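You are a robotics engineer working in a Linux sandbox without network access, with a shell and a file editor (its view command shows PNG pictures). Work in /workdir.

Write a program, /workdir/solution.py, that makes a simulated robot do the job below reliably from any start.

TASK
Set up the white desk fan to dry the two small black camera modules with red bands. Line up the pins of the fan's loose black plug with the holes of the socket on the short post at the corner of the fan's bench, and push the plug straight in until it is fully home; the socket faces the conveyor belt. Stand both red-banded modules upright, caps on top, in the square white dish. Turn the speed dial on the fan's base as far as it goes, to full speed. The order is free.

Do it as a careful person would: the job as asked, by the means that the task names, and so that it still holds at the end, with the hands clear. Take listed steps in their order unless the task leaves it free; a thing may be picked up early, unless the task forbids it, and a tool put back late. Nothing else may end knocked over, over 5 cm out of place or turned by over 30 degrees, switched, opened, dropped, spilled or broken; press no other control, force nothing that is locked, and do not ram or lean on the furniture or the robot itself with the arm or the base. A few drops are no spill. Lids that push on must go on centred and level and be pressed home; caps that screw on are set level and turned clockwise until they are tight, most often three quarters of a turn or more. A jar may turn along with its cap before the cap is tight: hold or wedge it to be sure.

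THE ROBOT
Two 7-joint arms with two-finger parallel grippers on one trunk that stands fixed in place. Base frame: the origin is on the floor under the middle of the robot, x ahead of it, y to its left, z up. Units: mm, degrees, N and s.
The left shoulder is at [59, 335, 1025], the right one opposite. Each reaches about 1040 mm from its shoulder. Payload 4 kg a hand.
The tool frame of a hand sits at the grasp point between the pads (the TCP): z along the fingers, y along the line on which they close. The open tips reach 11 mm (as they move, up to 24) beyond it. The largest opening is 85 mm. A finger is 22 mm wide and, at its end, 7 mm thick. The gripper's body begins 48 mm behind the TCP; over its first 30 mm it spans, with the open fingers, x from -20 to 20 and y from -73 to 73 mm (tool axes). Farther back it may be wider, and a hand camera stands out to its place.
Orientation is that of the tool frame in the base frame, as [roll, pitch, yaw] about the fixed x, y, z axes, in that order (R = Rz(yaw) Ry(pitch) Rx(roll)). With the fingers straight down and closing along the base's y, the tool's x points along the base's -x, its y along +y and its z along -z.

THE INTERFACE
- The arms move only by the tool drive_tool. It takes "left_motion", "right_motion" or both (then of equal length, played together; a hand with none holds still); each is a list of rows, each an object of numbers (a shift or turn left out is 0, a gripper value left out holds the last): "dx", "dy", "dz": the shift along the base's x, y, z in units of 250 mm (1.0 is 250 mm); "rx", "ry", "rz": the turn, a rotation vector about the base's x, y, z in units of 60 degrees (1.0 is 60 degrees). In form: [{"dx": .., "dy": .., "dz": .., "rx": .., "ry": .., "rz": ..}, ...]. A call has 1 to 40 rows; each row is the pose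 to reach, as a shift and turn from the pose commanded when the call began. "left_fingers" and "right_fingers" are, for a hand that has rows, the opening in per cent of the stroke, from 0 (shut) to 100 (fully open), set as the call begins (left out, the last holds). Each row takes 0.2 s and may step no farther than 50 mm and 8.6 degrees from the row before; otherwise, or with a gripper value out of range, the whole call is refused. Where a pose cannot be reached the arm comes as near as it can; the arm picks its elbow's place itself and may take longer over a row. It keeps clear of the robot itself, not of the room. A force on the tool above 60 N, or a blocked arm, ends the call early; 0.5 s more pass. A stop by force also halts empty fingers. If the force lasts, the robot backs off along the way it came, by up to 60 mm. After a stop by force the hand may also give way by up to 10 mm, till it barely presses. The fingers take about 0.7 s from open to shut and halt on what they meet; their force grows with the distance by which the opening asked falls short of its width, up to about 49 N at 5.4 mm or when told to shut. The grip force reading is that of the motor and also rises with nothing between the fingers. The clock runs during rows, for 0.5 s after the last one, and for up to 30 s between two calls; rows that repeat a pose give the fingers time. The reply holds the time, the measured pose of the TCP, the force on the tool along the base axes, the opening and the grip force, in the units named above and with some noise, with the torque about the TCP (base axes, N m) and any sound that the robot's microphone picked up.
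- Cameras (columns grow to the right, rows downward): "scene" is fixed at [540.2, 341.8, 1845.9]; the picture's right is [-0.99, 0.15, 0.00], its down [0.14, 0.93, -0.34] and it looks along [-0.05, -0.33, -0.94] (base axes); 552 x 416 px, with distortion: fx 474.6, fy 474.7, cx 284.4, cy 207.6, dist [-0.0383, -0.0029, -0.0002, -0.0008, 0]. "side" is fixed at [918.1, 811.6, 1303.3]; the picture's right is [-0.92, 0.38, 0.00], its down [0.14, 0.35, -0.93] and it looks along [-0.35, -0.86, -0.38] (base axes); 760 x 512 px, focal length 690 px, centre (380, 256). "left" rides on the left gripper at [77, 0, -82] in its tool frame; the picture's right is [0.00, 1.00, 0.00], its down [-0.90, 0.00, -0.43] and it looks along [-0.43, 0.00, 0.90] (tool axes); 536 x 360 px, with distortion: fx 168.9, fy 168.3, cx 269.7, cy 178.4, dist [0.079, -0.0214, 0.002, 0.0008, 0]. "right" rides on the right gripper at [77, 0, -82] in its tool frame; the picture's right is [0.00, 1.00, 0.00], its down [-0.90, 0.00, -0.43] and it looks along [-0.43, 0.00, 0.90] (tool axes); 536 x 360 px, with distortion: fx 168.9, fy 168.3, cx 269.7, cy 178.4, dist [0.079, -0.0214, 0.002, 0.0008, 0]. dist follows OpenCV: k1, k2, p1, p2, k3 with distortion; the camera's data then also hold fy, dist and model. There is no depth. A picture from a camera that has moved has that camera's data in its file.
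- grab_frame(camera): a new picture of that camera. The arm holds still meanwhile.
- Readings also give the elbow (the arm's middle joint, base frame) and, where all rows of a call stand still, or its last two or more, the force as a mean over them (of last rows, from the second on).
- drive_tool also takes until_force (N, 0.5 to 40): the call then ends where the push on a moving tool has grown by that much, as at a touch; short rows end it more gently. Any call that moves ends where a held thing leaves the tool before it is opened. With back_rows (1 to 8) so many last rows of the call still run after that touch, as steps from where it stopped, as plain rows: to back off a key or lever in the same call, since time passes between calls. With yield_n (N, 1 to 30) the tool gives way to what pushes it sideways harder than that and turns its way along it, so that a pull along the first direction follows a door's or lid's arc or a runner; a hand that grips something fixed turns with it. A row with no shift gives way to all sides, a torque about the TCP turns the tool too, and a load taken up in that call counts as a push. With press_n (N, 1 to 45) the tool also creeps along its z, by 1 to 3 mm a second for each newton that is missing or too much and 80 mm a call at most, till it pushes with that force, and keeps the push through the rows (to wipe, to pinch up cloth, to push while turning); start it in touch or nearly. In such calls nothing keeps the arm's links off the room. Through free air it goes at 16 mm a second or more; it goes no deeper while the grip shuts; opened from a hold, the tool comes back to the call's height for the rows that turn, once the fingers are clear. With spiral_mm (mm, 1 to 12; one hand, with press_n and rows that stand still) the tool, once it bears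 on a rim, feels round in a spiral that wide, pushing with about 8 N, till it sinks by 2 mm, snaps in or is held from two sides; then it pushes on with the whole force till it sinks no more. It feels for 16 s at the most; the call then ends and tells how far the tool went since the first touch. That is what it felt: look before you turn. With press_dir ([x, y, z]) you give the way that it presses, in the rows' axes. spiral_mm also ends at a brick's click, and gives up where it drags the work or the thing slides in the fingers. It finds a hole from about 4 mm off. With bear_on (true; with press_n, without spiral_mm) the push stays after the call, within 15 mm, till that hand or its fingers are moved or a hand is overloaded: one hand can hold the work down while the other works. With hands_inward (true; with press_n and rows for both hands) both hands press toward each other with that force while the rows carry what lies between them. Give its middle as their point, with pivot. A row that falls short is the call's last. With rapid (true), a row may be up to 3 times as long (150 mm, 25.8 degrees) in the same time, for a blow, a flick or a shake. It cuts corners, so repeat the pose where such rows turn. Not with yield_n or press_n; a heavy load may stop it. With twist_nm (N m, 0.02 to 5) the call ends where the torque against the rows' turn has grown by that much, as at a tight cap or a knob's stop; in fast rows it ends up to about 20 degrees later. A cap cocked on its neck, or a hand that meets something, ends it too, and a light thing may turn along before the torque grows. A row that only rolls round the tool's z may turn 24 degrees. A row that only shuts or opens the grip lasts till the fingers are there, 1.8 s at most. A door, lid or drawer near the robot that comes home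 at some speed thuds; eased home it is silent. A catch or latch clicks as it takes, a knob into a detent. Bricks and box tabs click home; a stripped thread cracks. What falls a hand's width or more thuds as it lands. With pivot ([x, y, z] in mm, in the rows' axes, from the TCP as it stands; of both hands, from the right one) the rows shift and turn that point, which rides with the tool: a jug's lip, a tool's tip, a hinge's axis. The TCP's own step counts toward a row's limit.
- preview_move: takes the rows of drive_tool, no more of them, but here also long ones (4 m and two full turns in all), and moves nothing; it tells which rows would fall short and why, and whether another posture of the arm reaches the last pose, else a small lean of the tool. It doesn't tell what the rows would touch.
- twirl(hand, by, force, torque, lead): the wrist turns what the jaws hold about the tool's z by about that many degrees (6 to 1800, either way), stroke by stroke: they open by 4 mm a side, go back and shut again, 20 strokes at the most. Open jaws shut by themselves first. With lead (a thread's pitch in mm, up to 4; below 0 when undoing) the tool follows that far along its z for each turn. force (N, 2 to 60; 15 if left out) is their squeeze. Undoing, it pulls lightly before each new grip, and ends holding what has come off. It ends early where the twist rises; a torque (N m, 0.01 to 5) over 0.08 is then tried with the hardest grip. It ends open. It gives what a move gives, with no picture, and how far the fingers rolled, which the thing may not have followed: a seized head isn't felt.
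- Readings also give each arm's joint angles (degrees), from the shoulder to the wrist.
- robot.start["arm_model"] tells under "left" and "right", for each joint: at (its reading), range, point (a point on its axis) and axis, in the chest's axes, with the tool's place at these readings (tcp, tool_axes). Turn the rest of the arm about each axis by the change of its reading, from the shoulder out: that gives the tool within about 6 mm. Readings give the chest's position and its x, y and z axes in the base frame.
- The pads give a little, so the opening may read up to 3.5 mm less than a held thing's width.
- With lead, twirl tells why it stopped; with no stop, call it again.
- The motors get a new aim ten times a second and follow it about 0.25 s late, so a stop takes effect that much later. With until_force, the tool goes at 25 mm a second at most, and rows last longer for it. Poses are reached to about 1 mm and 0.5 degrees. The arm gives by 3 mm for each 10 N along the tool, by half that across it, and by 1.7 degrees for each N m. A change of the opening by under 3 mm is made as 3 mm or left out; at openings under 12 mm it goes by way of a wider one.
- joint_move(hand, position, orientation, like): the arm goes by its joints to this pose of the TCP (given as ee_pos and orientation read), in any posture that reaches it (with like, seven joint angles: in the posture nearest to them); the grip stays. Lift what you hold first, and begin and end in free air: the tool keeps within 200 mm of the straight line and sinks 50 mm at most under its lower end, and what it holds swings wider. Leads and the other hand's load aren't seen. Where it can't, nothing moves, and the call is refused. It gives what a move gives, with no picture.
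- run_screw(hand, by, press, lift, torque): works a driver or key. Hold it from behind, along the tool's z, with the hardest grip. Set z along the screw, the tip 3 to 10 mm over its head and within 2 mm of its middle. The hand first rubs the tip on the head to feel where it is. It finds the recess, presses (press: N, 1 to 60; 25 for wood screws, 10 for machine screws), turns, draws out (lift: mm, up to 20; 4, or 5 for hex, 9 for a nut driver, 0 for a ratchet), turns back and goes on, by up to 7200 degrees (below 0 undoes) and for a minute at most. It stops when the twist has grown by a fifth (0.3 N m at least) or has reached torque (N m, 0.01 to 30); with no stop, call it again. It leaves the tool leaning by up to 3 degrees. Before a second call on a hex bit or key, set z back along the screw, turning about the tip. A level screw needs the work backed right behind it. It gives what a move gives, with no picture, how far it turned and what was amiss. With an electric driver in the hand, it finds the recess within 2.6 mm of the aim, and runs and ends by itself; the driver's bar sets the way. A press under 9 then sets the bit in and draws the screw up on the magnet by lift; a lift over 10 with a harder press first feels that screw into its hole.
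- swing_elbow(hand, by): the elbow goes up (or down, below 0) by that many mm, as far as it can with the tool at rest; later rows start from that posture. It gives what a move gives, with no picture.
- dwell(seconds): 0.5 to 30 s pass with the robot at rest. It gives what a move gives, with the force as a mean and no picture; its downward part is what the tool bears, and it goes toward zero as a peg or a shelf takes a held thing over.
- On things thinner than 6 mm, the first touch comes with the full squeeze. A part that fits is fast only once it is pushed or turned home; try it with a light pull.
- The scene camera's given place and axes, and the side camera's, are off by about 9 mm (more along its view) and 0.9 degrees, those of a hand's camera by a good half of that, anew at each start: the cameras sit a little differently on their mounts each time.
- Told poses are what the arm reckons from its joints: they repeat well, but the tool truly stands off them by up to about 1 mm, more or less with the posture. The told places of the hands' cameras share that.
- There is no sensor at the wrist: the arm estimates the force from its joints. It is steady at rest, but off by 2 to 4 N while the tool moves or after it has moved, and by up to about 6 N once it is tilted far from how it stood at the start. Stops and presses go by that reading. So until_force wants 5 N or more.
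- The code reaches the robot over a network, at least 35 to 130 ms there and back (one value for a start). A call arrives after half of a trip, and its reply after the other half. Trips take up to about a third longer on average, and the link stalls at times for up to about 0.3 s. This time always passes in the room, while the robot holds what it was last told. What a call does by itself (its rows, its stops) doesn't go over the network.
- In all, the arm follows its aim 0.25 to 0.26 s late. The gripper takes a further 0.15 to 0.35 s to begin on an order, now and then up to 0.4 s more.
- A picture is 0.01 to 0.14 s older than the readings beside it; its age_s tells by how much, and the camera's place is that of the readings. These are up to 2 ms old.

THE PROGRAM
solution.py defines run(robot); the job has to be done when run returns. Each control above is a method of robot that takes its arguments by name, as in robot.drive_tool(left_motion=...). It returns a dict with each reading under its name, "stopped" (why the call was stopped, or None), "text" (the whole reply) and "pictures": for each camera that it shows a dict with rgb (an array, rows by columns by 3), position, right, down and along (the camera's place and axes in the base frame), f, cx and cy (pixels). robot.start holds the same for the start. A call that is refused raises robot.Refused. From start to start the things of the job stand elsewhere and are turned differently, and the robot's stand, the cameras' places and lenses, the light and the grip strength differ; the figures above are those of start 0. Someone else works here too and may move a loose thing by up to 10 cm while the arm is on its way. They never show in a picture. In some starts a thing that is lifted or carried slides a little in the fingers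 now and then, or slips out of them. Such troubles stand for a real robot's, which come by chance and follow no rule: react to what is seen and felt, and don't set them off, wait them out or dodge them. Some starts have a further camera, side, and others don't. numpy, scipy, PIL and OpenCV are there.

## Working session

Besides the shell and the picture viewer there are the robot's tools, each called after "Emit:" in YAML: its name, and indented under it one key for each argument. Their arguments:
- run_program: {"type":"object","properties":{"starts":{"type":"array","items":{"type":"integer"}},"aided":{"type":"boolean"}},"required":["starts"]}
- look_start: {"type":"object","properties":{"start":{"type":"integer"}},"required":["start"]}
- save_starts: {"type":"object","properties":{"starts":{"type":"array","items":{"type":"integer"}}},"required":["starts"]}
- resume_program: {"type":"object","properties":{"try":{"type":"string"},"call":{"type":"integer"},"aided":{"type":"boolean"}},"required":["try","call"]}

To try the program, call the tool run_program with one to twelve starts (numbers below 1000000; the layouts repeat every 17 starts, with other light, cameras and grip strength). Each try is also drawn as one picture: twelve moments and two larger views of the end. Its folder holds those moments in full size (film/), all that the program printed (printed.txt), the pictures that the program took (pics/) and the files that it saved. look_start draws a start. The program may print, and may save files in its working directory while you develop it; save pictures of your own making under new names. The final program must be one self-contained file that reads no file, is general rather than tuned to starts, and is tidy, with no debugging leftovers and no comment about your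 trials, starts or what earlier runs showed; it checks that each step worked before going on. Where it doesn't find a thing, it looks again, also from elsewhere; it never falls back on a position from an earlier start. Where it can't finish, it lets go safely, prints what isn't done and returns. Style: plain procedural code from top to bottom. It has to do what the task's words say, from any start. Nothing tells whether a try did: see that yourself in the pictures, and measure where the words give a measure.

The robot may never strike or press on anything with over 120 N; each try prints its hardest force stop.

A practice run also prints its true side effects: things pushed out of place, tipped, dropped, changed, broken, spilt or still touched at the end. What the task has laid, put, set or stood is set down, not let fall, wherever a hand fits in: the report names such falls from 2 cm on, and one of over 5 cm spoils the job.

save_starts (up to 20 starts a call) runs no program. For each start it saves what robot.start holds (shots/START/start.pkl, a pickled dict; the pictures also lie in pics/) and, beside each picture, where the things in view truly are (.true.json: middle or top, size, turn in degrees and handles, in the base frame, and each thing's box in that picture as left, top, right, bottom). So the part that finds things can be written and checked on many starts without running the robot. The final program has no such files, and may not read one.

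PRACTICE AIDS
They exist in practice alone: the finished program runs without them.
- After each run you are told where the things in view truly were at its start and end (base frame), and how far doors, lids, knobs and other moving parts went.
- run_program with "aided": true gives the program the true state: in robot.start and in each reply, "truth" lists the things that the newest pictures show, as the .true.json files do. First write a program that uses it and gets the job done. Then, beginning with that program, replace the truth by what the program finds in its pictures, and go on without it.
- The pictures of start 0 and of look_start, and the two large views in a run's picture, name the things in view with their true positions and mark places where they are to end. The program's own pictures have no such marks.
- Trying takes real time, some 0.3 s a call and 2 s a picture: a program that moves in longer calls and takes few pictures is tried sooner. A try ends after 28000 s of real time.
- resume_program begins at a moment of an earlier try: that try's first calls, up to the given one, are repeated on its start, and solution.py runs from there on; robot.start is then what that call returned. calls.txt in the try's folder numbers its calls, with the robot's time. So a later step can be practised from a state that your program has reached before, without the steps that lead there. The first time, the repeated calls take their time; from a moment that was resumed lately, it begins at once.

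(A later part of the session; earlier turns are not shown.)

```bash
cd /workdir && ls && wc -l src/* && cat build.sh && cat dbg.py && cat src/a_head.py src/b_arm.py
```

```text
build.sh
crops.py
dbg.py
e_cap.py
e_data.py
e_dial1.py
e_dish.py
e_slip.py
ed.py
exp.py
fake.py
geo0.py
lib0.py
m1.py
m10.py
m11.py
m12.py
m13.py
m14.py
m15.py
m16.py
m2.py
m3.py
m4.py
m5.py
m6.py
m7.py
m8.py
m9.py
mont.py
off.py
offp.py
offr.py
offv.py
old_x_exp.py
p1.py
p2.py
p3.py
p4.py
p5.py
p6.py
p7.py
pics
pv.py
q1.py
q2.py
q3.py
q4.py
q5.py
q6.py
q7.py
q8.py
replay.py
runs
shots
snap_015_start12_296.py
snap_015_start3_82.py
snap_015_start8_128.py
snap_019_start15_138.py
snap_019_start15_139.py
snap_019_start38_225.py
snap_019_start3_139.py
snap_019_start8_138.py
snap_019_start8_139.py
solution.py
src
start0
stats.py
summ.py
t1.py
t10.py
t11.py
t12.py
t2.py
t3.py
t4.py
t5.py
t6.py
t7.py
t8.py
t9.py
v
vis0.py
vis1.py
vlog.py
x_grip.py
x_push.py
x_see.py
zoom.py
  130 src/a_head.py
  309 src/b_arm.py
  187 src/c_vision.py
   38 src/d_views.py
  132 src/e_find.py
  140 src/f_small.py
  135 src/g_look.py
  154 src/h_hand.py
  130 src/i_modules.py
  176 src/j_plug.py
   51 src/k_dial.py
   52 src/z_run.py
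 1634 total
cd /workdir; cat src/[a-k]_*.py src/z_run.py "$@" | python -c "
import sys,re
s=sys.stdin.read()
s=re.sub(r'\n+# -{20,}', lambda m:'\n\n\n'+m.group(0).lstrip('\n'), s)
open('solution.py','w').write(s)"


import pickle, time, traceback
np.set_printoptions(precision=1, suppress=True, linewidth=200)
_LOG, _TXT = [], []
def _say(*a):
    _TXT.append(f"{len(_LOG)} t={state['reading']['time']:.0f} " + " ".join(str(x) for x in a))
class _Proxy:
    def __init__(s, r): s.r = r; s.start = r.start; s.Refused = r.Refused
    def __getattr__(s, n):
        def f(**k):
            try: out = getattr(s.r, n)(**k)
            except s.Refused as e:
                _LOG.append((n, k, str(e))); _say('REFUSED', n, e); raise
            _LOG.append((n, k, out))
            L = [l for l in out['text'].splitlines() if 'heard' in l or 'short' in l or 'first touch' in l]
            if n != 'grab_frame' and (out['stopped'] or L): _say(n, 'STOP' if out['stopped'] else '', (out['stopped'] or '')[:85], L or '', np.array(out['left_ee_pos']), np.array(out['left_wrist_force']), out['left_width'])
            return out
        return f
def _fmt(x):
    if isinstance(x, tuple) and len(x) == 2 and getattr(x[1], 'shape', 0) == (3, 3):
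        return f"<{x[0]} yaw {azimuth_of(x[1][:,1])-90:.0f} z {x[1][:,2].round(2).tolist()}>"
    if isinstance(x, list): return '[' + ', '.join(map(_fmt, x)) + ']' if len(x) < 6 and not (x and isinstance(x[0], dict)) else f'list{len(x)}'
    return str(x)[:100]
def _trace(name, show=True):
    g = globals()[name]
    def f(*a, **k):
        state.pop('dbg', None)
        out = g(*a, **k)
        d = state.pop('dbg', None)
        with np.printoptions(precision=2): d = '' if d is None else str(d).replace('array', '').replace(', dtype=float32', '').replace('np.float64', '').replace('np.float32', '')
        _say(name, _fmt(out) if show else out is not None, d)
        return out
    f.__name__ = name; globals()[name] = f
for _n in _TRACED if '_TRACED' in globals() else 'fit_fan fit_knob fit_dish calibrate module_places fit_module plug_places fit_plug still_there lower_to locate_dial yaw_to_socket relay push_in plug_seen_in_socket press_home stand_modules plug_in turn_dial'.split():
    if _n in globals(): _trace(_n)
for _n in 'plan_move_to_dish plan_plugging plan_relay pick_up'.split(): _trace(_n, False)
def _lean(o):
    if isinstance(o, str): return o
    return dict(o, pictures={c: {k: v for k, v in p.items() if k != 'rgb'} for c, p in o.get('pictures', {}).items()})
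_print = print
def print(*a): _say('PRINT', *a); _print(*[str(x)[:150] for x in a])
_run = run
def run(robot):
    try: _run(_Proxy(robot))
    finally:
        _say('end', {k: _fmt(v) for k, v in world.items() if k not in ('clutter', 'free')}, state['mount'], 'cpu', time.process_time())
        open('dbg.txt', 'w').write('\n'.join(_TXT) + '\n')
        if '_REPLAY' not in globals(): pickle.dump((_lean(robot.start), [(n, k, _lean(o)) for n, k, o in _LOG]), open('log.pkl', 'wb'))
"""Stand two red-banded modules in the dish, plug the desk fan in, and turn it to full speed.

The left arm does the work and its hand camera does the looking. Lengths are in mm, angles in degrees.
"""
import itertools

import cv2
import numpy as np
from scipy.ndimage import map_coordinates
from scipy.optimize import least_squares
from scipy.spatial import cKDTree
from scipy.spatial.transform import Rotation

UP = np.array([0.0, 0.0, 1.0])
CORNERS = np.array(list(itertools.product((-1, 1), repeat=3)))
STROKE = 85.0
UPPER_ARM, FOREARM, WRIST_TO_TCP = 420.8, 314.4, 309.5
WRIST_REACH = 730.0
CAMERA_TILT = 25.5

BENCH_HEIGHT = 760.0
HOLE_HEIGHT = 85.0
PIN_SPACING = 19.0
PIN_LENGTH = 19.0
CORD_REACH = 345.0
PLUG_HALF = np.array([18.0, 20.0, 12.0])
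MODULE_RADIUS = 12.5
MODULE_HEIGHT = 22.0
DISH_OUTER, DISH_INNER, DISH_HEIGHT, DISH_FLOOR = 64.5, 58.5, 40.0, 3.0
BASE_RADIUS = 104.0
DIAL_OFFSET = 64.5
KNOB_RADIUS, KNOB_FOOT, KNOB_TOP, BLADE_TOP = 15.5, 36.0, 52.5, 62.0
DIAL_TRAVEL = 120.0
LOOSE_HEIGHT, POST_HEIGHT = 48.0, 145.0
FIRM_PUSH, HARDEST_PUSH = 29.0, 55.0

# The socket's post, plate and foot: the middle and half size of each, in the socket's axes from between its holes.
POST = np.array([[(0, -15, -24), (48, 70, 14)], [(0, 0, -6), (42, 42, 6)], [(0, -84, -25), (62, 2, 20)]], float)

# For each thing that is carried: its width, the opening asked to hold it, and the opening to come and go.
# A module is held lightly, so that its cap stays on.
GRIPS = {"module": (25, 21.5, 42), "plug": (36, 0, 49)}

CELL = 3.0
PLAN = np.meshgrid(np.arange(200, 1200, CELL), np.arange(-450, 500, CELL))

# Sets of views over the bench: the spot looked at, then the view's azimuth, elevation and distance.
SIDE_VIEWS = [((620, 200), -95, 58, 360), ((520, 260), -70, 52, 380), ((740, 260), -110, 55, 380)]
SURVEYS = [[((500, 180), -35, 76, 340), ((620, 260), -55, 68, 340), ((620, 200), -95, 58, 360)],
           [((540, 170), -120, 62, 330), ((440, 330), -45, 75, 330), ((740, 100), -35, 62, 300)],
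           [((680, 120), -80, 55, 320), ((580, 330), -10, 78, 330), ((420, 200), -85, 78, 330)]]

# Ways to stand a module in the dish, the best first: the height of the fingers over the module's foot,
# the height from which it is let go where the hand does not fit in, and the clearance wanted.
PLACINGS = [(6, 0, 13), (8, 0, 9), (14, 0, 7), (15, 0, 4.5), (15, 6, 5), (15, 12, 5), (16, 16, 4)]

state = {}
world = {}


class Trouble(Exception):
    """A step did not work out."""


# ---------------------------------------------------------------- geometry

def unit(vector):
    return np.asarray(vector, float) / np.linalg.norm(vector)


def turn(degrees):
    """Rotation matrix of a rotation vector."""
    return cv2.Rodrigues(np.radians(np.asarray(degrees, float)))[0]


def turn_between(before, after):
    return Rotation.from_matrix(after @ before.T).as_rotvec(degrees=True)


def heading(azimuth):
    return np.array([np.cos(np.radians(azimuth)), np.sin(np.radians(azimuth)), 0.0])


def azimuth_of(vector):
    return np.degrees(np.arctan2(vector[1], vector[0]))


def wrap(angle, period=360.0):
    return (angle + period / 2) % period - period / 2


def on_bench(place, height=0.0):
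    return np.array([place[0], place[1], world["bench"] + height])


def tool_axes(azimuth, pitch, roll=0.0):
    """The fingers point along the azimuth, down by the pitch; without roll the camera is on top."""
    ahead = heading(azimuth)
    cos, sin = np.cos(np.radians(pitch)), np.sin(np.radians(pitch))
    x, z = ahead * sin + UP * cos, ahead * cos - UP * sin
    return np.column_stack([x, np.cross(z, x), z]) @ turn([0, 0, roll])


def circle(radius, height, count=20):
    angles = np.arange(count) * 2 * np.pi / count
    return np.column_stack([radius * np.cos(angles), radius * np.sin(angles), np.full(count, float(height))])


def box_skin(x, y, z, spacing):
    """Points on the faces of a box given by its three ranges."""
    ticks = [np.linspace(a, b, int(np.ceil(abs(b - a) / spacing)) + 1) for a, b in (x, y, z)]
    points = np.stack(np.meshgrid(*ticks), -1).reshape(-1, 3)
    return points[np.any([np.isin(points[:, i], ticks[i][[0, -1]]) for i in range(3)], axis=0)]


def between(start, goal, step, angle_step):
    """Poses along the straight way from one pose to another, without the first."""
    shift, spin = goal[0] - start[0], turn_between(start[1], goal[1])
    count = int(max(1, np.ceil(np.linalg.norm(shift) / step), np.ceil(np.linalg.norm(spin) / angle_step)))
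    return [(start[0] + shift * k / count, turn(spin * k / count) @ start[1]) for k in range(1, count + 1)]


def shifted(pose, shift):
    return pose[0] + shift, pose[1]


def backed(pose, distance):
    return pose[0] - distance * pose[1][:, 2], pose[1]


# ---------------------------------------------------------------- the arm's joints

def arm_frames(joints):
    """The tool's pose, and a point on each joint and its axis."""
    model = state["model"]
    rotation, shift = state["chest_axes"], state["chest"]
    points, axes = np.zeros((7, 3)), np.zeros((7, 3))
    for i in range(7):
        points[i], axes[i] = rotation @ model["point"][i] + shift, rotation @ model["axis"][i]
        rotation = rotation @ turn(model["axis"][i] * (joints[i] - model["at"][i]))
        shift = points[i] - rotation @ model["point"][i]
    return (rotation @ model["tcp"] + shift, rotation @ model["tool_axes"].T), points, axes


def solve_joints(pose, joints):
    """The joint angles that reach the pose with the least change, or None."""
    for _ in range(40):
        (position, axes), points, joint_axes = arm_frames(joints)
        error = np.r_[pose[0] - position, 5 * turn_between(axes, pose[1])]
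        if np.linalg.norm(error) < 0.4:
            return joints
        jacobian = np.vstack([np.radians(np.cross(joint_axes, position - points).T), 5 * joint_axes.T])
        change = jacobian.T @ np.linalg.solve(jacobian @ jacobian.T + 0.005 * np.eye(6), error)
        joints = joints + change * min(1.0, 25 / np.abs(change).max())
    return None


def joint_room(joints):
    limits = state["model"]["range"]
    return np.minimum(joints - limits[:, 0], limits[:, 1] - joints).min()


def within_reach(pose):
    return 290 < np.linalg.norm(backed(pose, WRIST_TO_TCP)[0] - state["shoulder"]) < WRIST_REACH


def postures(pose, swings=(20, 45, -5, 70, 90)):
    """Joint angles that reach the pose, with the elbow swung outward from the top by each angle."""
    if not within_reach(pose):
        return
    line = backed(pose, WRIST_TO_TCP)[0] - state["shoulder"]
    span, along = np.linalg.norm(line), unit(line)
    rise = np.arccos((UPPER_ARM ** 2 + span ** 2 - FOREARM ** 2) / (2 * UPPER_ARM * span))
    for swing in swings:
        upper = np.cos(rise) * along + np.sin(rise) * turn(-swing * along) @ unit(UP - along[2] * along)
        fore = unit(line - UPPER_ARM * upper)
        bend, inward = np.degrees(np.arccos(upper @ fore)), unit(fore - upper @ fore * upper)
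        arm = np.column_stack([inward, np.cross(upper, inward), upper])
        shoulder = Rotation.from_matrix(arm).as_euler("ZYZ", degrees=True) * [-1, 1, 1]
        wrist = Rotation.from_matrix((arm @ turn([0, bend, 0])).T @ pose[1] * [-1, -1, 1]).as_euler("ZYZ", degrees=True)
        for flip in (wrist, wrap(wrist * [1, -1, 1] + [180, 0, 180])):
            joints = solve_joints(pose, np.r_[shoulder, bend, flip])
            if joints is not None and joint_room(joints) > 4 and all(
                    np.abs(joints - refused).max() > 10 for refused in state["refused"]):
                yield joints


# ---------------------------------------------------------------- clearance

def finger_angle(opening):
    return np.arcsin((opening / 2 - 5.7) / 57.5)


def tip_reach(opening):
    """How far the fingertips stand out beyond the TCP."""
    return 57.5 * np.cos(finger_angle(opening)) - 33


def link_points(start, end):
    """Points on a link of a finger between two joints, each given as half width, y and z."""
    count = int(np.linalg.norm(np.subtract(start, end)) / 7) + 2
    return np.array([[side * half, y + dy, z + dz] for half, y, z in np.linspace(start, end, count)
                     for side in (-1, 0, 1) for dy, dz in ((5, 0), (-5, 0), (0, 5), (0, -5))])


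def hand_points(opening):
    """Points on the gripper, its camera and the wrist, in the tool frame."""
    if opening not in state["hands"]:
        tip, pad, crank = tip_reach(opening), opening / 2, 0.58 - finger_angle(opening)
        inner, outer = np.array([13.5, pad + 7.5, tip - 44.5]), np.array([13.5, pad + 25.5, tip - 51])
        root, knee = np.array([19.5, 13.2, -77.5]), [13.5, 30.6 + 31.7 * np.cos(crank), -83.5 + 31.7 * np.sin(crank)]
        widening = np.r_[19.5, (0.75 * inner + 0.25 * root)[1:]]
        links = [([7, pad + 8.5, tip - 23], outer), (inner, outer), (inner, widening), (widening, root), (outer, knee),
                 (knee, [13.5, 30.6, -83.5])]
        finger = np.vstack([box_skin((-11, 11), (pad, pad + 7.5), (tip - 37.5, tip), 5.5)]
                           + [link_points(*link) for link in links])
        camera = box_skin((-13, 13), (-13, 13), (-26, 0), 9) @ turn([0, -25.5, 0]).T + [77, 0, -84]
        mounts = [box_skin((38, 70), (-8, 8), (-122, -105), 17), box_skin((38, 77), (-45, 45), (-168, -130), 20),
                  box_skin((-53, -30), (-17, 17), (-118, -83), 12), box_skin((-24, 24), (-30, 30), (-80, -66), 12)]
        wrist = [circle(39, depth, 16) for depth in range(-90, -240, -24)]
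        state["hands"][opening] = np.vstack([finger, finger * [1, -1, 1], camera] + mounts + wrist)
    return state["hands"][opening]


def block(centre, axes, half):
    return np.asarray(centre, float), axes, np.asarray(half, float)


def drum(centre, axes, radius, half_length):
    return np.asarray(centre, float), axes, np.array([radius, half_length])


def distance_to(solid, points):
    centre, axes, half = solid
    local = np.abs((points - centre) @ axes)
    if len(half) == 2:
        local = np.stack([np.hypot(local[..., 0], local[..., 1]), local[..., 2]], -1)
    excess = local - half
    return np.linalg.norm(np.maximum(excess, 0), axis=-1) + np.minimum(excess.max(-1), 0)


def fan_solids():
    foot = on_bench(world["fan"])
    if "dial" not in world:
        return [drum(foot + 200 * UP, np.eye(3), 160, 200)]
    ahead = heading(world["fan_azimuth"])
    axis = np.column_stack([np.cross(UP, ahead), UP, ahead])
    hub = on_bench(world["dial"], 265)
    rings = [(-180, -70, 60), (-70, -55, 112), (-55, -40, 128), (-40, -10, 135), (-10, 0, 129), (0, 8, 122),
             (8, 16, 110), (16, 27, 90)]
    steps = [(BASE_RADIUS + 2, 13), (100, 17), (80, 22), (60, 27), (24, 200)]
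    return ([drum(hub + ahead * (back + front) / 2, axis, radius, (front - back) / 2) for back, front, radius in rings]
            + [drum(foot, np.eye(3), radius, height) for radius, height in steps]
            + [drum(on_bench(world["dial"]), np.eye(3), 35, KNOB_FOOT)])


def dish_solids():
    if "dish" not in world:
        return []
    dish = world["dish"]
    solids = [block(on_bench(dish), turn(dish[2] * UP), [DISH_OUTER, DISH_OUTER, DISH_FLOOR])]
    for side in dish[2] + np.array([0, 90, 180, 270]):
        middle = on_bench(dish) + heading(side) * (DISH_OUTER + DISH_INNER) / 2
        solids.append(block(middle, turn(side * UP), [(DISH_OUTER - DISH_INNER) / 2, DISH_OUTER, DISH_HEIGHT]))
    return solids


def obstacles(floor):
    """The fan, the socket's post, the robot's mast, and the bench raised by the given floor."""
    solids = [block(on_bench([0, 0], floor - 500), np.eye(3), [3000, 3000, 500]),
              drum(state["chest"] - [25, 0, 0], np.eye(3), 55, 900)]
    if "fan" in world:
        solids += fan_solids()
    if "socket" in world:
        holes, axes = world["socket"]
        solids += [block(holes + axes @ middle, axes, half) for middle, half in POST]
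    return solids


def travel_obstacles():
    """Travel and views stay above all that is loose, since that may have been moved."""
    return obstacles(LOOSE_HEIGHT if "socket" in world else POST_HEIGHT)


def module_solids(modules):
    return [drum(middle, axes, MODULE_RADIUS + 0.5, MODULE_HEIGHT / 2) for middle, axes in modules]


def gap(points, solids, radii=0.0):
    """The least distance between the points and the solids, counted up to 60."""
    least = 60.0
    middle = points.mean(0)
    extent = np.linalg.norm(points - middle, axis=1).max() + np.max(radii)
    for solid in solids:
        if distance_to(solid, middle) < extent + least:
            least = min(least, (distance_to(solid, points) - radii).min())
    return least


def hand_gap(pose, opening, solids):
    return gap(hand_points(opening) @ pose[1].T + pose[0], solids)


def links_gap(joints, solids):
    _, points, axes = arm_frames(joints)
    balls = np.vstack([np.linspace(points[1], points[3], 8), np.linspace(points[3], points[5], 8)[:-1],
                       np.linspace(points[5], points[6], 5)[:2], points[5] + np.outer([-24, 24], axes[5])])
    return gap(balls, solids, np.r_[np.full(8, 70), np.linspace(65, 50, 7), np.full(4, 46)])


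def follow(joints, poses, solids, least_gap=10, least_room=3):
    """The joint angles at the end of straight moves through the poses; None where the arm would not get through."""
    start = arm_frames(joints)[0]
    for goal in poses:
        for pose in between(start, goal, 30, 10):
            joints = solve_joints(pose, joints)
            if joints is None or joint_room(joints) < least_room or links_gap(joints, solids) < least_gap:
                return None
        start = goal
    return joints


def way_gap(poses, opening, solids):
    return min(hand_gap(pose, opening, solids) for start, goal in zip(poses, poses[1:])
               for pose in [start] + between(start, goal, 12, 8))


def posture_for(poses, solids, least_gap=10):
    """A posture at the first pose from which the arm gets through the others, near the present one."""
    now = joint_angles()
    choices = sorted(postures(poses[0]), key=lambda joints: np.abs(joints - now).max() + 2 * abs(joints[2] + 25)
                     - 3 * min(joint_room(joints), 25))
    for room, joints in itertools.product((12, 4), choices):
        if links_gap(joints, solids) >= least_gap and follow(joints, poses[1:], solids, least_gap, room) is not None:
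            return joints
    return None


# ---------------------------------------------------------------- moving

def tool_pose(hand="left"):
    reading = state["reading"]
    return (np.array(reading[hand + "_ee_pos"], float),
            Rotation.from_euler("xyz", reading[hand + "_orientation"], degrees=True).as_matrix())


def joint_angles():
    return np.array(state["reading"]["left_joint angles"], float)


def opening_now():
    return state["reading"]["left_width"]


def force_now():
    return np.array(state["reading"]["left_wrist_force"], float)


def command(control, **arguments):
    state["reading"] = getattr(state["robot"], control)(**arguments)
    return state["reading"]


def drive(poses, opening=None, step=25.0, rest=0, hand="left", loaded=False, **options):
    """Go straight through the poses and rest for some rows. Gives the reason of a stop, or None.

    Rows count from the last aim. The measured pose stands for it, except while the hand is loaded.
    """
    aim = state["aim"] if loaded else tool_pose(hand)
    way = [pose for start, goal in zip([aim] + poses, poses) for pose in between(start, goal, step, 6.0)]
    way += [([aim] + poses)[-1]] * rest
    if opening is not None:
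        options[hand + "_fingers"] = float(np.clip(100 * opening / STROKE, 0, 100))
    for first in range(0, len(way), 40):
        rows = [dict(zip(("dx", "dy", "dz", "rx", "ry", "rz"),
                         np.r_[(pose[0] - aim[0]) / 250, turn_between(aim[1], pose[1]) / 60].tolist()))
                for pose in way[first:first + 40]]
        stop = command("drive_tool", **{hand + "_motion": rows}, **options)["stopped"]
        aim = state["aim"] = tool_pose(hand) if stop else way[first:first + 40][-1]
        if stop:
            return stop
    return None


def set_fingers(opening):
    row = dict.fromkeys(("dx", "dy", "dz", "rx", "ry", "rz"), 0.0)
    command("drive_tool", left_motion=[row] * 5, left_fingers=float(np.clip(100 * opening / STROKE, 0, 100)))


def heard(sound):
    return any("heard" in line and sound in line for line in state["reading"]["text"].splitlines())


def sweep_gap(start, goal, solids):
    """The clearance of hand and links while the joints go evenly from one posture to another."""
    count = int(np.abs(goal - start).max() / 4) + 2
    return min(min(hand_gap(arm_frames(joints)[0], STROKE, solids), links_gap(joints, solids))
               for joints in np.linspace(start, goal, count))


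def route_to(goal):
    """Postures that take the empty hand to the goal, directly or farther from the work; None if all are blocked."""
    solids, start = travel_obstacles(), joint_angles()
    needed = min(25, sweep_gap(start, start, solids) - 2, sweep_gap(goal, goal, solids) - 2)
    shifts = [(-20, 25, 60), (-50, 70, 120), (-60, 170, 80), (-100, 160, 220), (-120, 280, 160), (-150, 200, 330)]
    for parts, shift in itertools.product(([], [0.5], [0, 1], [0, 0.5, 1]), shifts):
        stations = [start + part * (goal - start) for part in parts]
        route = [solve_joints(shifted(arm_frames(joints)[0], shift), joints) for joints in stations] + [goal]
        if all(joints is not None and joint_room(joints) > 1 for joints in route) and all(
                sweep_gap(a, b, solids) >= needed for a, b in zip([start] + route, route)):
            return route
    return None


def route_for(way, opening, solids, margin):
    """A route to a posture from which the hand gets through the poses with the margin all round, or None."""
    if not all(map(within_reach, way)) or way_gap(way, opening, solids) < margin:
        return None
    joints = posture_for(way, solids)
    return None if joints is None else route_to(joints)


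def go(route):
    """Go evenly by the joints, in pieces short enough to keep the tool near a straight line; tells whether it got there."""
    for goal in route:
        start = joint_angles()
        pieces = int(np.abs((goal - start) * [1.5, 1.5, 1.2, 1.2, 1, 1, 0.4]).max() / 70) + 1
        for joints in np.linspace(start, goal, pieces + 1)[1:]:
            position, axes = arm_frames(joints)[0]
            angles = Rotation.from_matrix(axes).as_euler("xyz", degrees=True)
            try:
                reply = command("joint_move", hand="left", position=position.tolist(), orientation=angles.tolist(),
                                like=joints.tolist())
            except state["robot"].Refused:
                state["refused"].append(route[-1])
                return False
            if reply["stopped"]:
                raise Trouble("the arm was stopped on its way")
    return True
```

```bash
cd /workdir && cat src/c_vision.py src/d_views.py
```

```text
# ---------------------------------------------------------------- pictures

def camera_pose(view):
    """The camera's told pose, corrected by what is known of how it sits on its mount."""
    return view["position"] + view["axes"] @ state["mount"][:3], view["axes"] @ turn(state["mount"][3:])


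def project(view, points):
    position, axes = camera_pose(view)
    local = (points - position) @ axes
    depth = np.maximum(local[..., 2], 1.0)
    x, y = local[..., 0] / depth, local[..., 1] / depth
    k1, k2, p1, p2, k3 = view["dist"]
    square = np.minimum(x * x + y * y, 4.0)
    gain = 1 + square * (k1 + square * (k2 + square * k3))
    bent = np.stack([x * gain + 2 * p1 * x * y + p2 * (square + 2 * x * x),
                     y * gain + 2 * p2 * x * y + p1 * (square + 2 * y * y)], -1)
    return bent * view["focal"] + view["centre"]


def points_at_height(view, pixels, height):
    position, axes = camera_pose(view)
    flat = cv2.undistortPoints(((pixels - view["centre"]) / view["focal"]).reshape(-1, 1, 2), np.eye(3), view["dist"])
    rays = np.column_stack([flat[:, 0], np.ones(len(pixels))]) @ axes.T
    return position + rays * (world["bench"] + height - position[2]) / np.minimum(rays[:, 2:], -1e-3)


def sample(view, layer, points):
    pixels = project(view, points)
    return map_coordinates(view[layer], [pixels[..., 1], pixels[..., 0]], order=1)


def blur(image, sigma):
    return cv2.GaussianBlur(image, (0, 0), sigma)


def ramp(values, low, high):
    return np.clip((values - low) / (high - low), 0, 1)


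def balanced(rgb):
    """The picture without its colour cast, scaled so that white things read about 1."""
    pixels = rgb.reshape(-1, 3).astype(np.float32)
    grey = pixels[(pixels.max(1) < 245) & (pixels.min(1) > 0.75 * pixels.max(1)) & (pixels[:, 0] > 0.88 * pixels[:, 1])]
    grey = grey[grey[:, 1] >= np.percentile(grey[:, 1], 85)]
    white = np.median(grey / grey[:, 1:2], axis=0) * max(np.percentile(pixels[:, 1], 99.5), 215)
    return (rgb / white).astype(np.float32)


def free_of_fingers(view, pose, opening):
    mask = np.ones(view["grey"].shape, np.float32)
    points = hand_points(round(opening))
    points = points[(points[:, 0] < 25) & (points[:, 2] > -85)] @ pose[1].T + pose[0]
    ranges = np.linalg.norm(points - camera_pose(view)[0], axis=1)
    for pixel, radius in zip(project(view, points), 4.5 * view["focal"][0] / ranges):
        cv2.circle(mask, pixel.astype(int).tolist(), int(radius), 0, -1)
    mask[int(0.8 * len(mask)):] = 0
    return cv2.morphologyEx(mask, cv2.MORPH_OPEN, np.ones((15, 15)))


def make_view(picture):
    """A hand camera picture as layers of values from 0 to 1, with the camera's data."""
    left, _, right = np.linalg.svd(np.column_stack([picture["right"], picture["down"], picture["along"]]))
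    red, green, blue = cv2.split(balanced(picture["rgb"]))
    view = {"position": np.array(picture["position"], float), "axes": left @ right, "grey": (red + green + blue) / 3,
            "focal": np.array([picture["f"], picture.get("fy", picture["f"])]),
            "centre": np.array([picture["cx"], picture["cy"]]), "dist": np.array(picture.get("dist", [0.0] * 5), float)}
    greenness = blur((green - red) * (picture["rgb"][..., 0] < 250), 0.5)
    bench_greenness = np.maximum(cv2.dilate(blur(greenness, 1), np.ones((7, 7))), 0.05 + 0.07 * view["grey"])
    view["thing"] = 1 - ramp(greenness / bench_greenness, 0.25, 0.75)
    view["white"] = view["thing"] * ramp(np.minimum(np.minimum(red, green), blue), 0.42, 0.58)
    view["dark"] = view["thing"] - cv2.morphologyEx(view["white"], cv2.MORPH_OPEN, np.ones((5, 5)))
    ground = np.maximum(cv2.morphologyEx(blur(view["grey"], 1), cv2.MORPH_CLOSE, np.ones((35, 35))), 0.45)
    view["blot"] = view["thing"] * cv2.morphologyEx(ramp(view["grey"] / ground, 0.82, 0.55), cv2.MORPH_CLOSE, np.ones((5, 5)))
    view["red"] = ramp(blur(red - np.maximum(green, blue), 0.6), 0.015, 0.09)
    view["shade"] = view["thing"] * ramp(view["grey"] / cv2.dilate(blur(view["grey"], 1), np.ones((25, 25))), 0.9, 0.65)
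    view["seen"] = free_of_fingers(view, tool_pose(), opening_now())
    view["seen_dark"] = view["seen"] * (1 - view["thing"] + view["dark"])
    view["seen_edge"] = view["seen"] * ramp(cv2.dilate(blur(greenness, 0.8), np.ones((5, 5))), 0.03, 0.09)
    view["seen_light"] = view["seen"] * (1 - view["thing"] + view["white"])
    return view


# ---------------------------------------------------------------- matching shapes with pictures

def cutouts(views, middle, half, layers, weight="seen"):
    """For each view that shows a box on the bench: the view, the box's first pixel, the layers and their weight there."""
    corners = middle + half * CORNERS
    found = []
    for view in views:
        pixels = np.clip(project(view, corners), 0, view["grey"].shape[::-1]).astype(int)
        low, high = pixels.min(0), pixels.max(0)
        area = np.s_[low[1]:high[1], low[0]:high[0]]
        if min(high - low) > 5 and view["seen"][area].mean() > 0.3:
            found.append((view, low, np.dstack([view[layer][area] for layer in layers]), view[weight][area][..., None]))
    return found


def draw(parts, cutout):
    """Convex parts, each given as points and a value for every layer, as the camera would see them."""
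    view, low, layers, _ = cutout
    rows, columns, depth = layers.shape
    fine = 4 if rows * columns < 10000 else 2
    canvas = np.zeros((fine * rows, fine * columns, depth), np.uint8)
    camera = camera_pose(view)[0]
    for points, values in sorted(parts, key=lambda part: -np.linalg.norm(part[0].mean(0) - camera)):
        corners = (np.clip(project(view, points) - low, -900, 900) + 0.5) * fine - 0.5
        cv2.fillConvexPoly(canvas, cv2.convexHull(np.round(16 * corners).astype(np.int32)), [255 * v for v in values], shift=4)
    return cv2.resize(canvas, (columns, rows), interpolation=cv2.INTER_AREA).reshape(layers.shape) / np.float32(255)


def without(parts, cutout):
    """The cutout with no weight where the parts are."""
    return (*cutout[:3], cutout[3] * (1 - cv2.dilate(draw(parts, cutout)[..., 0], np.ones((3, 3))))[..., None])


def mismatch(parts, cuts, sigma):
    return np.concatenate([blur((draw(parts, cut) - cut[2]) * cut[3], sigma).ravel() for cut in cuts])


def misfit(parts, cuts):
    """The mismatch on and just round the shape in each layer, as a share of what the shape covers; 1 if it is mostly hidden."""
    wrong, covered, whole = 0.0, 1.0, 5.0
    for cut in cuts:
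        drawn = draw(parts, cut)
        near = cv2.dilate(drawn[..., 0], np.ones((7, 7)))[..., None] * cut[3]
        wrong, covered = wrong + ((drawn - cut[2]) ** 2 * near).sum((0, 1)), covered + (drawn * near).sum((0, 1))
        whole += drawn[..., 0].sum()
    return np.maximum(wrong / covered, covered[0] < 0.25 * whole)


def fit(shape, values, cuts, steps, sigmas=(3, 0.8), prior=lambda values: []):
    """The values for which the shape matches the cutouts best, and the mismatch that is left."""
    def errors(trial):
        return np.r_[mismatch(shape(trial), cuts, sigma), prior(trial)]

    values = np.array(values, float)
    for sigma in sigmas:
        left, nudges = errors(values), np.diag(steps) * sigma
        for _ in range(12):
            slopes = np.column_stack([errors(values + nudge) - errors(values - nudge) for nudge in nudges]) / 2
            change = -nudges @ np.linalg.solve(slopes.T @ slopes + 0.01 * np.eye(len(values)), slopes.T @ left)
            trials = [(errors(values + share * change), values + share * change) for share in (0.4, 1, 2.5)]
            best, moved = min(trials, key=lambda trial: trial[0] @ trial[0])
            if best @ best > 0.9995 * (left @ left):
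                break
            left, values = best, moved
    return values, left @ left


def best_fit(shape, guesses, cuts, steps, count, **options):
    """Fit from the most promising guesses and keep the best result."""
    ranked = sorted(guesses, key=lambda guess: np.sum(mismatch(shape(guess), cuts, 2) ** 2))
    return min((fit(shape, guess, cuts, steps, **options) for guess in ranked[:count]), key=lambda result: result[1])[0]


# ---------------------------------------------------------------- plan views of the bench

def hull(views, layer, points, least=2):
    """How far each point belongs to the layer in all the views that show it."""
    seen = np.array([sample(view, "seen", points) > 0.9 for view in views])
    values = np.array([sample(view, layer, points) for view in views])
    return np.where(seen, values, 1).min(0) * (seen.sum(0) >= min(least, len(views)))


def plan_points(height):
    return np.dstack([*PLAN, np.full(PLAN[0].shape, world["bench"] + height)])


def ring_mean(plan, inner, outer):
    ticks = CELL * np.arange(-int(outer / CELL), int(outer / CELL) + 1)
    radii = np.hypot(ticks, ticks[:, None])
    kernel = ((radii >= inner) & (radii <= outer)).astype(np.float32)
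    return cv2.filter2D(plan.astype(np.float32), -1, kernel / kernel.sum())


def plan_distance(place):
    return np.hypot(PLAN[0] - place[0], PLAN[1] - place[1])


def peaks(scores, least, apart):
    """The places in the plan that score best, the best one first."""
    places = []
    while scores.max() > least and len(places) < 5:
        places.append(np.array([PLAN[0].flat[scores.argmax()], PLAN[1].flat[scores.argmax()]]))
        scores = np.where(plan_distance(places[-1]) > apart, scores, 0)
    return places
# ---------------------------------------------------------------- taking views

def take_view():
    return make_view(state["robot"].grab_frame(camera="left")["pictures"]["left"])


def bearing(place):
    """The azimuth in which the arm points to reach a place."""
    return azimuth_of(place[:2] - state["shoulder"][:2])


def view_pose(target, azimuth, elevation, distance, roll):
    """The tool pose that has the target in the middle of the hand camera's picture."""
    offset, along = state["camera"]
    axes = tool_axes(azimuth, elevation - CAMERA_TILT, roll)
    return target - axes @ (offset + distance * along), axes


def look_at(target, azimuth, elevation, distance, roll=0.0):
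    """A view of the target from as near the wanted direction as the arm can get, or None."""
    solids = travel_obstacles()
    changes = itertools.product((0, -15, 15, -30, 30, -50, 50), (0, 12, -12, 24), (0, 20, 45, 80))
    for swing, lift, back in sorted(changes, key=lambda change: np.abs(change) @ [1, 1.3, 0.5]):
        pose = view_pose(target, azimuth + swing, elevation + lift, distance + back, roll)
        if within_reach(pose) and hand_gap(pose, STROKE, solids) > 6:
            joints = posture_for([pose], solids, 20)
            route = None if joints is None else route_to(joints)
            if route is not None and go(route):
                return take_view()
    return None


def look_round(target, wishes):
    return [view for view in (look_at(target, *wish) for wish in wishes) if view is not None]


def survey(wishes):
    return [view for spot, *wish in wishes for view in look_round(on_bench(spot), [wish])]
```

```bash
cd /workdir && cat src/e_find.py src/f_small.py
```

```text
# ---------------------------------------------------------------- the fan, the dish and the socket

def first_found(fitter, views, places):
    return next((found for found in (fitter(views, place) for place in places) if found is not None), None)


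def prism(outline, bottom, top):
    return np.vstack([outline + bottom * UP, outline + top * UP])


def rounded(half, radius):
    """Points on a box with rounded edges."""
    ball = np.array([heading(a) * np.cos(e) + UP * np.sin(e) for a in (0, 30, 60, 90) for e in (0, 0.5, 1.0)] + [UP])
    return np.vstack([(half - radius + radius * ball) * signs for signs in CORNERS])


def base_shape(place):
    return [(prism(circle(radius, 0, 48), 3, top) + on_bench(place), [1]) for radius, top in ((BASE_RADIUS, 15), (20, 150))]


def fit_fan(views, place):
    """The middle of the fan's round white base, if it stands near the place."""
    cuts = cutouts(views, on_bench(place, 10), [135, 135, 10], ["white"])
    if not cuts:
        return None
    fan = fit(base_shape, place, cuts, [1, 1])[0]
    state['dbg']=misfit(base_shape(fan), cuts)
    return fan if misfit(base_shape(fan), cuts)[0] < 0.12 else None


def find_fan(views):
    white = hull(views, "white", plan_points(12), 1)
    return first_found(fit_fan, views, peaks(ring_mean(white, 0, 95) - ring_mean(white, 115, 135), 0.6, 150))


def knob_shape(knob):
    """From its x, its y and the azimuth of its blade."""
    blade = rounded(np.array([KNOB_RADIUS, 3.5, 6]), 1) @ turn(knob[2] * UP).T + (BLADE_TOP - 6) * UP
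    return [(points + on_bench(knob), [1]) for points in (prism(circle(KNOB_RADIUS, 0, 24), KNOB_FOOT, KNOB_TOP), blade)]


def fit_knob(views, place):
    cuts = cutouts(views, on_bench(place, KNOB_TOP), [26, 26, 18], ["shade"])
    if not cuts:
        return None
    knob = best_fit(knob_shape, [np.r_[place[:2], azimuth] for azimuth in range(0, 180, 15)], cuts, [0.6, 0.6, 2], 4)
    state['dbg']=misfit(knob_shape(knob), cuts)
    return knob if misfit(knob_shape(knob), cuts)[0] < 0.2 else None


def find_knob(views):
    """The grey knob on the fan's base."""
    shade = hull(views, "shade", plan_points(KNOB_TOP - 6))
    scores = (ring_mean(shade, 0, 13) - ring_mean(shade, 24, 32)) * (abs(plan_distance(world["fan"]) - DIAL_OFFSET) < 12)
    return first_found(fit_knob, views, peaks(scores, 0.3, 30))


def dish_shape(dish):
    corner = circle(7, 0, 16)[:5] + [DISH_OUTER - 7, DISH_OUTER - 7, 0]
    outline = np.vstack([corner @ turn((dish[2] + side) * UP).T for side in (0, 90, 180, 270)])
    return [(prism(outline, 1, DISH_HEIGHT) + on_bench(dish), [1])]


def fit_dish(views, place):
    """The dish's x, y and turn, if it stands near the place."""
    cuts = cutouts(views, on_bench(place, 20), [105, 105, 20], ["thing"], "seen_light")
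    if not cuts:
        return None
    dish = best_fit(dish_shape, [np.r_[place[:2], yaw] for yaw in range(0, 90, 10)], cuts, [1, 1, 1], 2)
    state['dbg']=misfit(dish_shape(dish), cuts)
    return dish if misfit(dish_shape(dish), cuts)[0] < 0.05 else None


def find_dish(views):
    white = hull(views, "white", plan_points(DISH_HEIGHT), 1)
    scores = (ring_mean(white, 0, 60) - ring_mean(white, 88, 105)) * (plan_distance(world["fan"]) > 140)
    return first_found(fit_dish, views, peaks(scores, 0.45, 100))


def socket_axes(azimuth):
    """Along the line of the holes, up, and out of the socket's face."""
    return np.column_stack([np.cross(UP, heading(azimuth)), UP, heading(azimuth)])


def dark_dots(view):
    grey = blur(view["grey"], 0.6)
    ground = cv2.morphologyEx(grey, cv2.MORPH_CLOSE, cv2.getStructuringElement(cv2.MORPH_ELLIPSE, (15, 15)))
    depth = (1 - grey / np.maximum(ground, 0.01)) * (ground > 0.4) * view["seen"]
    count, labels, boxes, _ = cv2.connectedComponentsWithStats((depth > 0.27).astype(np.uint8))
    dots = []
    for left, top, width, height, _ in boxes[1:]:
        if max(width, height) < 14 and min(left, top) > 2:
            weights = np.clip(depth[top - 2:top + height + 2, left - 2:left + width + 2] - 0.12, 0, 1)
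            moments = cv2.moments(weights)
            dots.append([left - 2 + moments["m10"] / moments["m00"], top - 2 + moments["m01"] / moments["m00"]])
    return np.array(dots).reshape(-1, 2)


def find_holes(view):
    """Two dark dots amid an upright white plate: their pixels, and the socket's place and azimuth as this view has them."""
    dots = dark_dots(view)
    if len(dots) < 2:
        return None
    points, camera = points_at_height(view, dots, HOLE_HEIGHT), camera_pose(view)[0]
    plate = np.vstack([circle(18, 0), circle(33, 0)])
    choices = []
    for first, second in np.argwhere(abs(np.linalg.norm(points - points[:, None], axis=2) - PIN_SPACING) < 4):
        middle, azimuth = (points[first] + points[second]) / 2, azimuth_of(points[second] - points[first]) - 90
        if heading(azimuth) @ unit(camera - middle) > 0.25 and 170 < np.linalg.norm(middle[:2] - world["fan"]) < 450:
            greys = sample(view, "grey", middle + plate @ socket_axes(azimuth).T)
            if greys.min() > max(0.35, 0.72 * np.median(greys)):
                choices.append((greys.std(), dots[[first, second]], np.r_[middle, azimuth]))
    return min(choices, key=lambda choice: choice[0])[1:] if choices else None


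def calibrate(views):
    """Find the socket's pose, the camera's place on its mount and the bench's height together from views of the holes."""
    sightings = [(view, *holes) for view, holes in zip(views, map(find_holes, views)) if holes is not None]
    if not sightings:
        return 0

    def errors(values):
        state["mount"] = values[4:]
        holes = values[:3] + np.outer([-0.5, 0.5], PIN_SPACING * socket_axes(values[3])[:, 0])
        return np.concatenate([(project(view, holes) - pixels).ravel() / 0.25 for view, pixels, _ in sightings]
                              + [values[4:7] / 4, values[7:] / 0.5, [(values[2] - BENCH_HEIGHT - HOLE_HEIGHT) / 5]])

    values = least_squares(errors, np.r_[sightings[-1][2], state["mount"]], loss="soft_l1", f_scale=2).x
    agreeing = np.sum(np.abs(errors(values)[:4 * len(sightings)]).reshape(-1, 4).max(1) < 6)
    world["socket"], world["bench"] = (values[:3], socket_axes(values[3])), values[2] - HOLE_HEIGHT
    state['res']=errors(values)[:4 * len(sightings)]*.25
    return agreeing
# ---------------------------------------------------------------- the modules and the plug

def placed(parts, pose):
    return [(points @ pose[1].T + pose[0], values) for points, values in parts]


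def pose_of(values):
    return values[:3], turn(values[3:])


def values_of(pose):
    return np.r_[pose[0], turn_between(np.eye(3), pose[1])]


def lowest(parts):
    return min(points[:, 2].min() for points, _ in parts)


def resting(parts, place, axes, floor=0.0):
    """The pose in which the thing touches the floor when turned this way."""
    return on_bench(place, floor - lowest(placed(parts, (np.zeros(3), axes)))), axes


def module_parts():
    """About its middle, with z toward the cap; the second layer is red."""
    return [(prism(circle(radius, 0), bottom, top), [1, red])
            for radius, bottom, top, red in ((MODULE_RADIUS, -11, -10, 0), (MODULE_RADIUS + 0.5, -10, -3, 1),
                                             (MODULE_RADIUS - 0.3, -3, 7, 0), (9.5, 7, 11, 0))]


def plug_parts():
    """About the middle of its body, with the pins toward -z and the cord toward -y."""
    sleeve = prism(circle(5, 0, 12), -PLUG_HALF[1] - 12, -PLUG_HALF[1])[:, [0, 2, 1]] + 2.7 * UP
    pins = np.array([[side * PIN_SPACING / 2, 0, -PLUG_HALF[2] - PIN_LENGTH] for side in (-1, 1)])
    return [(rounded(PLUG_HALF - 0.3, 5.7), [1]), (sleeve, [1]), (pins, [0])]


def parts_of(name):
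    return module_parts() if name == "module" else plug_parts()


def dish_reach(points):
    """Half the side of the square about the dish's middle on which each point lies."""
    if "dish" not in world:
        return np.full(points.shape[:-1], np.inf)
    return np.abs(((points - on_bench(world["dish"])) @ turn(world["dish"][2] * UP))[..., :2]).max(-1)


def in_dish(place):
    return dish_reach(on_bench(place)) < DISH_INNER


def cutouts_round(views, middle, half, layers, weight="seen", others=()):
    """Cutouts that leave out the socket's post, the fan's base, the dish unless they look into it, and other modules."""
    parts = placed([(box[0] + box[1] * CORNERS, [1]) for box in POST], world["socket"]) + base_shape(world["fan"])[:1]
    parts += [part for other in others for part in placed(module_parts(), other)]
    if "dish" in world and not in_dish(middle):
        parts += dish_shape(world["dish"])
    return [without(parts, cut) for cut in cutouts(views, middle, half, layers, weight)]


def bare_bench(views):
    points = plan_points(0)
    return np.max([(1 - sample(view, "thing", points)) * sample(view, "seen", points) for view in views], axis=0)


def open_bench(views):
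    """Where the plan has the dish, or mostly bare bench all round."""
    return ring_mean(np.maximum(bare_bench(views), dish_reach(plan_points(0)) < DISH_OUTER), 25, 60) > 0.55


def solid_plan(views, height):
    """What stands out from the bench at a height, or from the dish where that is."""
    points = plan_points(height)
    return np.where(dish_reach(points) < DISH_OUTER + 12, hull(views, "blot", points), hull(views, "thing", points))


def module_places(views):
    """Places with something of a module's size and some red."""
    solid, points = solid_plan(views, 14), plan_points(6)
    red = np.max([sample(view, "red", points) * sample(view, "seen", points) for view in views], axis=0)
    scores = (ring_mean(solid, 0, 11) - ring_mean(solid, 22, 32)) * ramp(ring_mean(red, 0, 18), -0.02, 0.05)
    return peaks(scores * open_bench(views), 0.3, 20)


def fit_module(views, place, others=()):
    """The pose of the module near the place, be it upright, upside down or on its side; None if there is none."""
    floor, layer = (DISH_FLOOR, "blot") if in_dish(place) else (0.0, "thing")
    parts, cuts = module_parts(), cutouts_round(views, on_bench(place, 12), [28, 28, 16], [layer, "red"], others=others)
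    if not cuts:
        return None
    results = []
    for tilt, yaws in ((0, [0]), (180, [0]), (90, range(0, 360, 30))):
        def pose(values):
            return resting(parts, values, turn(values[2] * UP) @ turn([0, tilt, 0]), floor)

        best = best_fit(lambda values: placed(parts, pose(values)), [np.r_[place[:2], yaw] for yaw in yaws], cuts,
                        [0.7, 0.7, 3], 3)
        results.append((np.sum(mismatch(placed(parts, pose(best)), cuts, 0.8) ** 2), pose(best)))
    module = min(results, key=lambda result: result[0])[1]
    outline, band = misfit(placed(parts, module), cuts)
    state['dbg']=np.array([r[0] for r in results]),outline,band
    return module if outline < 0.3 and band < 1.1 else None


def plug_places(views):
    """Places within the cord's reach with something of the plug's size that is not white."""
    solid = np.maximum(hull(views, "thing", plan_points(16)), hull(views, "thing", plan_points(32)))
    scores = ring_mean(solid - hull(views, "white", plan_points(24)), 0, 17) - ring_mean(solid, 36, 46)
    possible = open_bench(views) & (plan_distance(cord_outlet()) < CORD_REACH) & (dish_reach(plan_points(0)) > DISH_OUTER)
    return peaks(scores * possible, 0.45, 35)


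def fit_plug(views, place, guess=None):
    """The pose of the plug near the place, however it lies, or near a guessed pose; None if it is not there."""
    parts, steps = plug_parts(), [0.6] * 3 + [1.5] * 3
    cuts, edges = [cutouts_round(views, on_bench(place, 24), [48, 48, 26], ["thing"], weight)
                   for weight in ("seen_dark", "seen_edge")]
    if not cuts:
        return None

    def shape(values):
        return placed(parts[:2], pose_of(values))

    def on_the_bench(values):
        return [lowest(placed(parts, pose_of(values))) - world["bench"]]

    def best_of(place, lies, count):
        guesses = [values_of(resting(parts, place, axes)) for axes in lies]
        return pose_of(best_fit(shape, guesses, cuts, steps, count, prior=on_the_bench))

    if guess is None:
        tilts = ([0, 0, 0], [25, 0, 0], [-25, 0, 0], [-75, 0, 0], [180, 0, 0], [0, 90, 0], [0, -90, 0])
        lies = [turn(yaw * UP) @ turn(tilt) for yaw in range(0, 360, 30) for tilt in tilts]
        guess = best_of(best_of(place, lies, 2)[0], lies, 10)
    plug = best_of(guess[0], [guess[1] @ turn([0, spin, 0]) for spin in (0, 90, 180, 270)], 4)
    best = fit(shape, values_of(plug), edges, steps, [0.8], on_the_bench)[0]
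    white = np.mean([sample(view, "white", best[None, :3] + circle(8, 0)) for view in views])
    state['dbg']=misfit(shape(best), cuts),on_the_bench(best),white
    return pose_of(best) if misfit(shape(best), cuts)[0] < 0.1 and white < 0.4 else None
```

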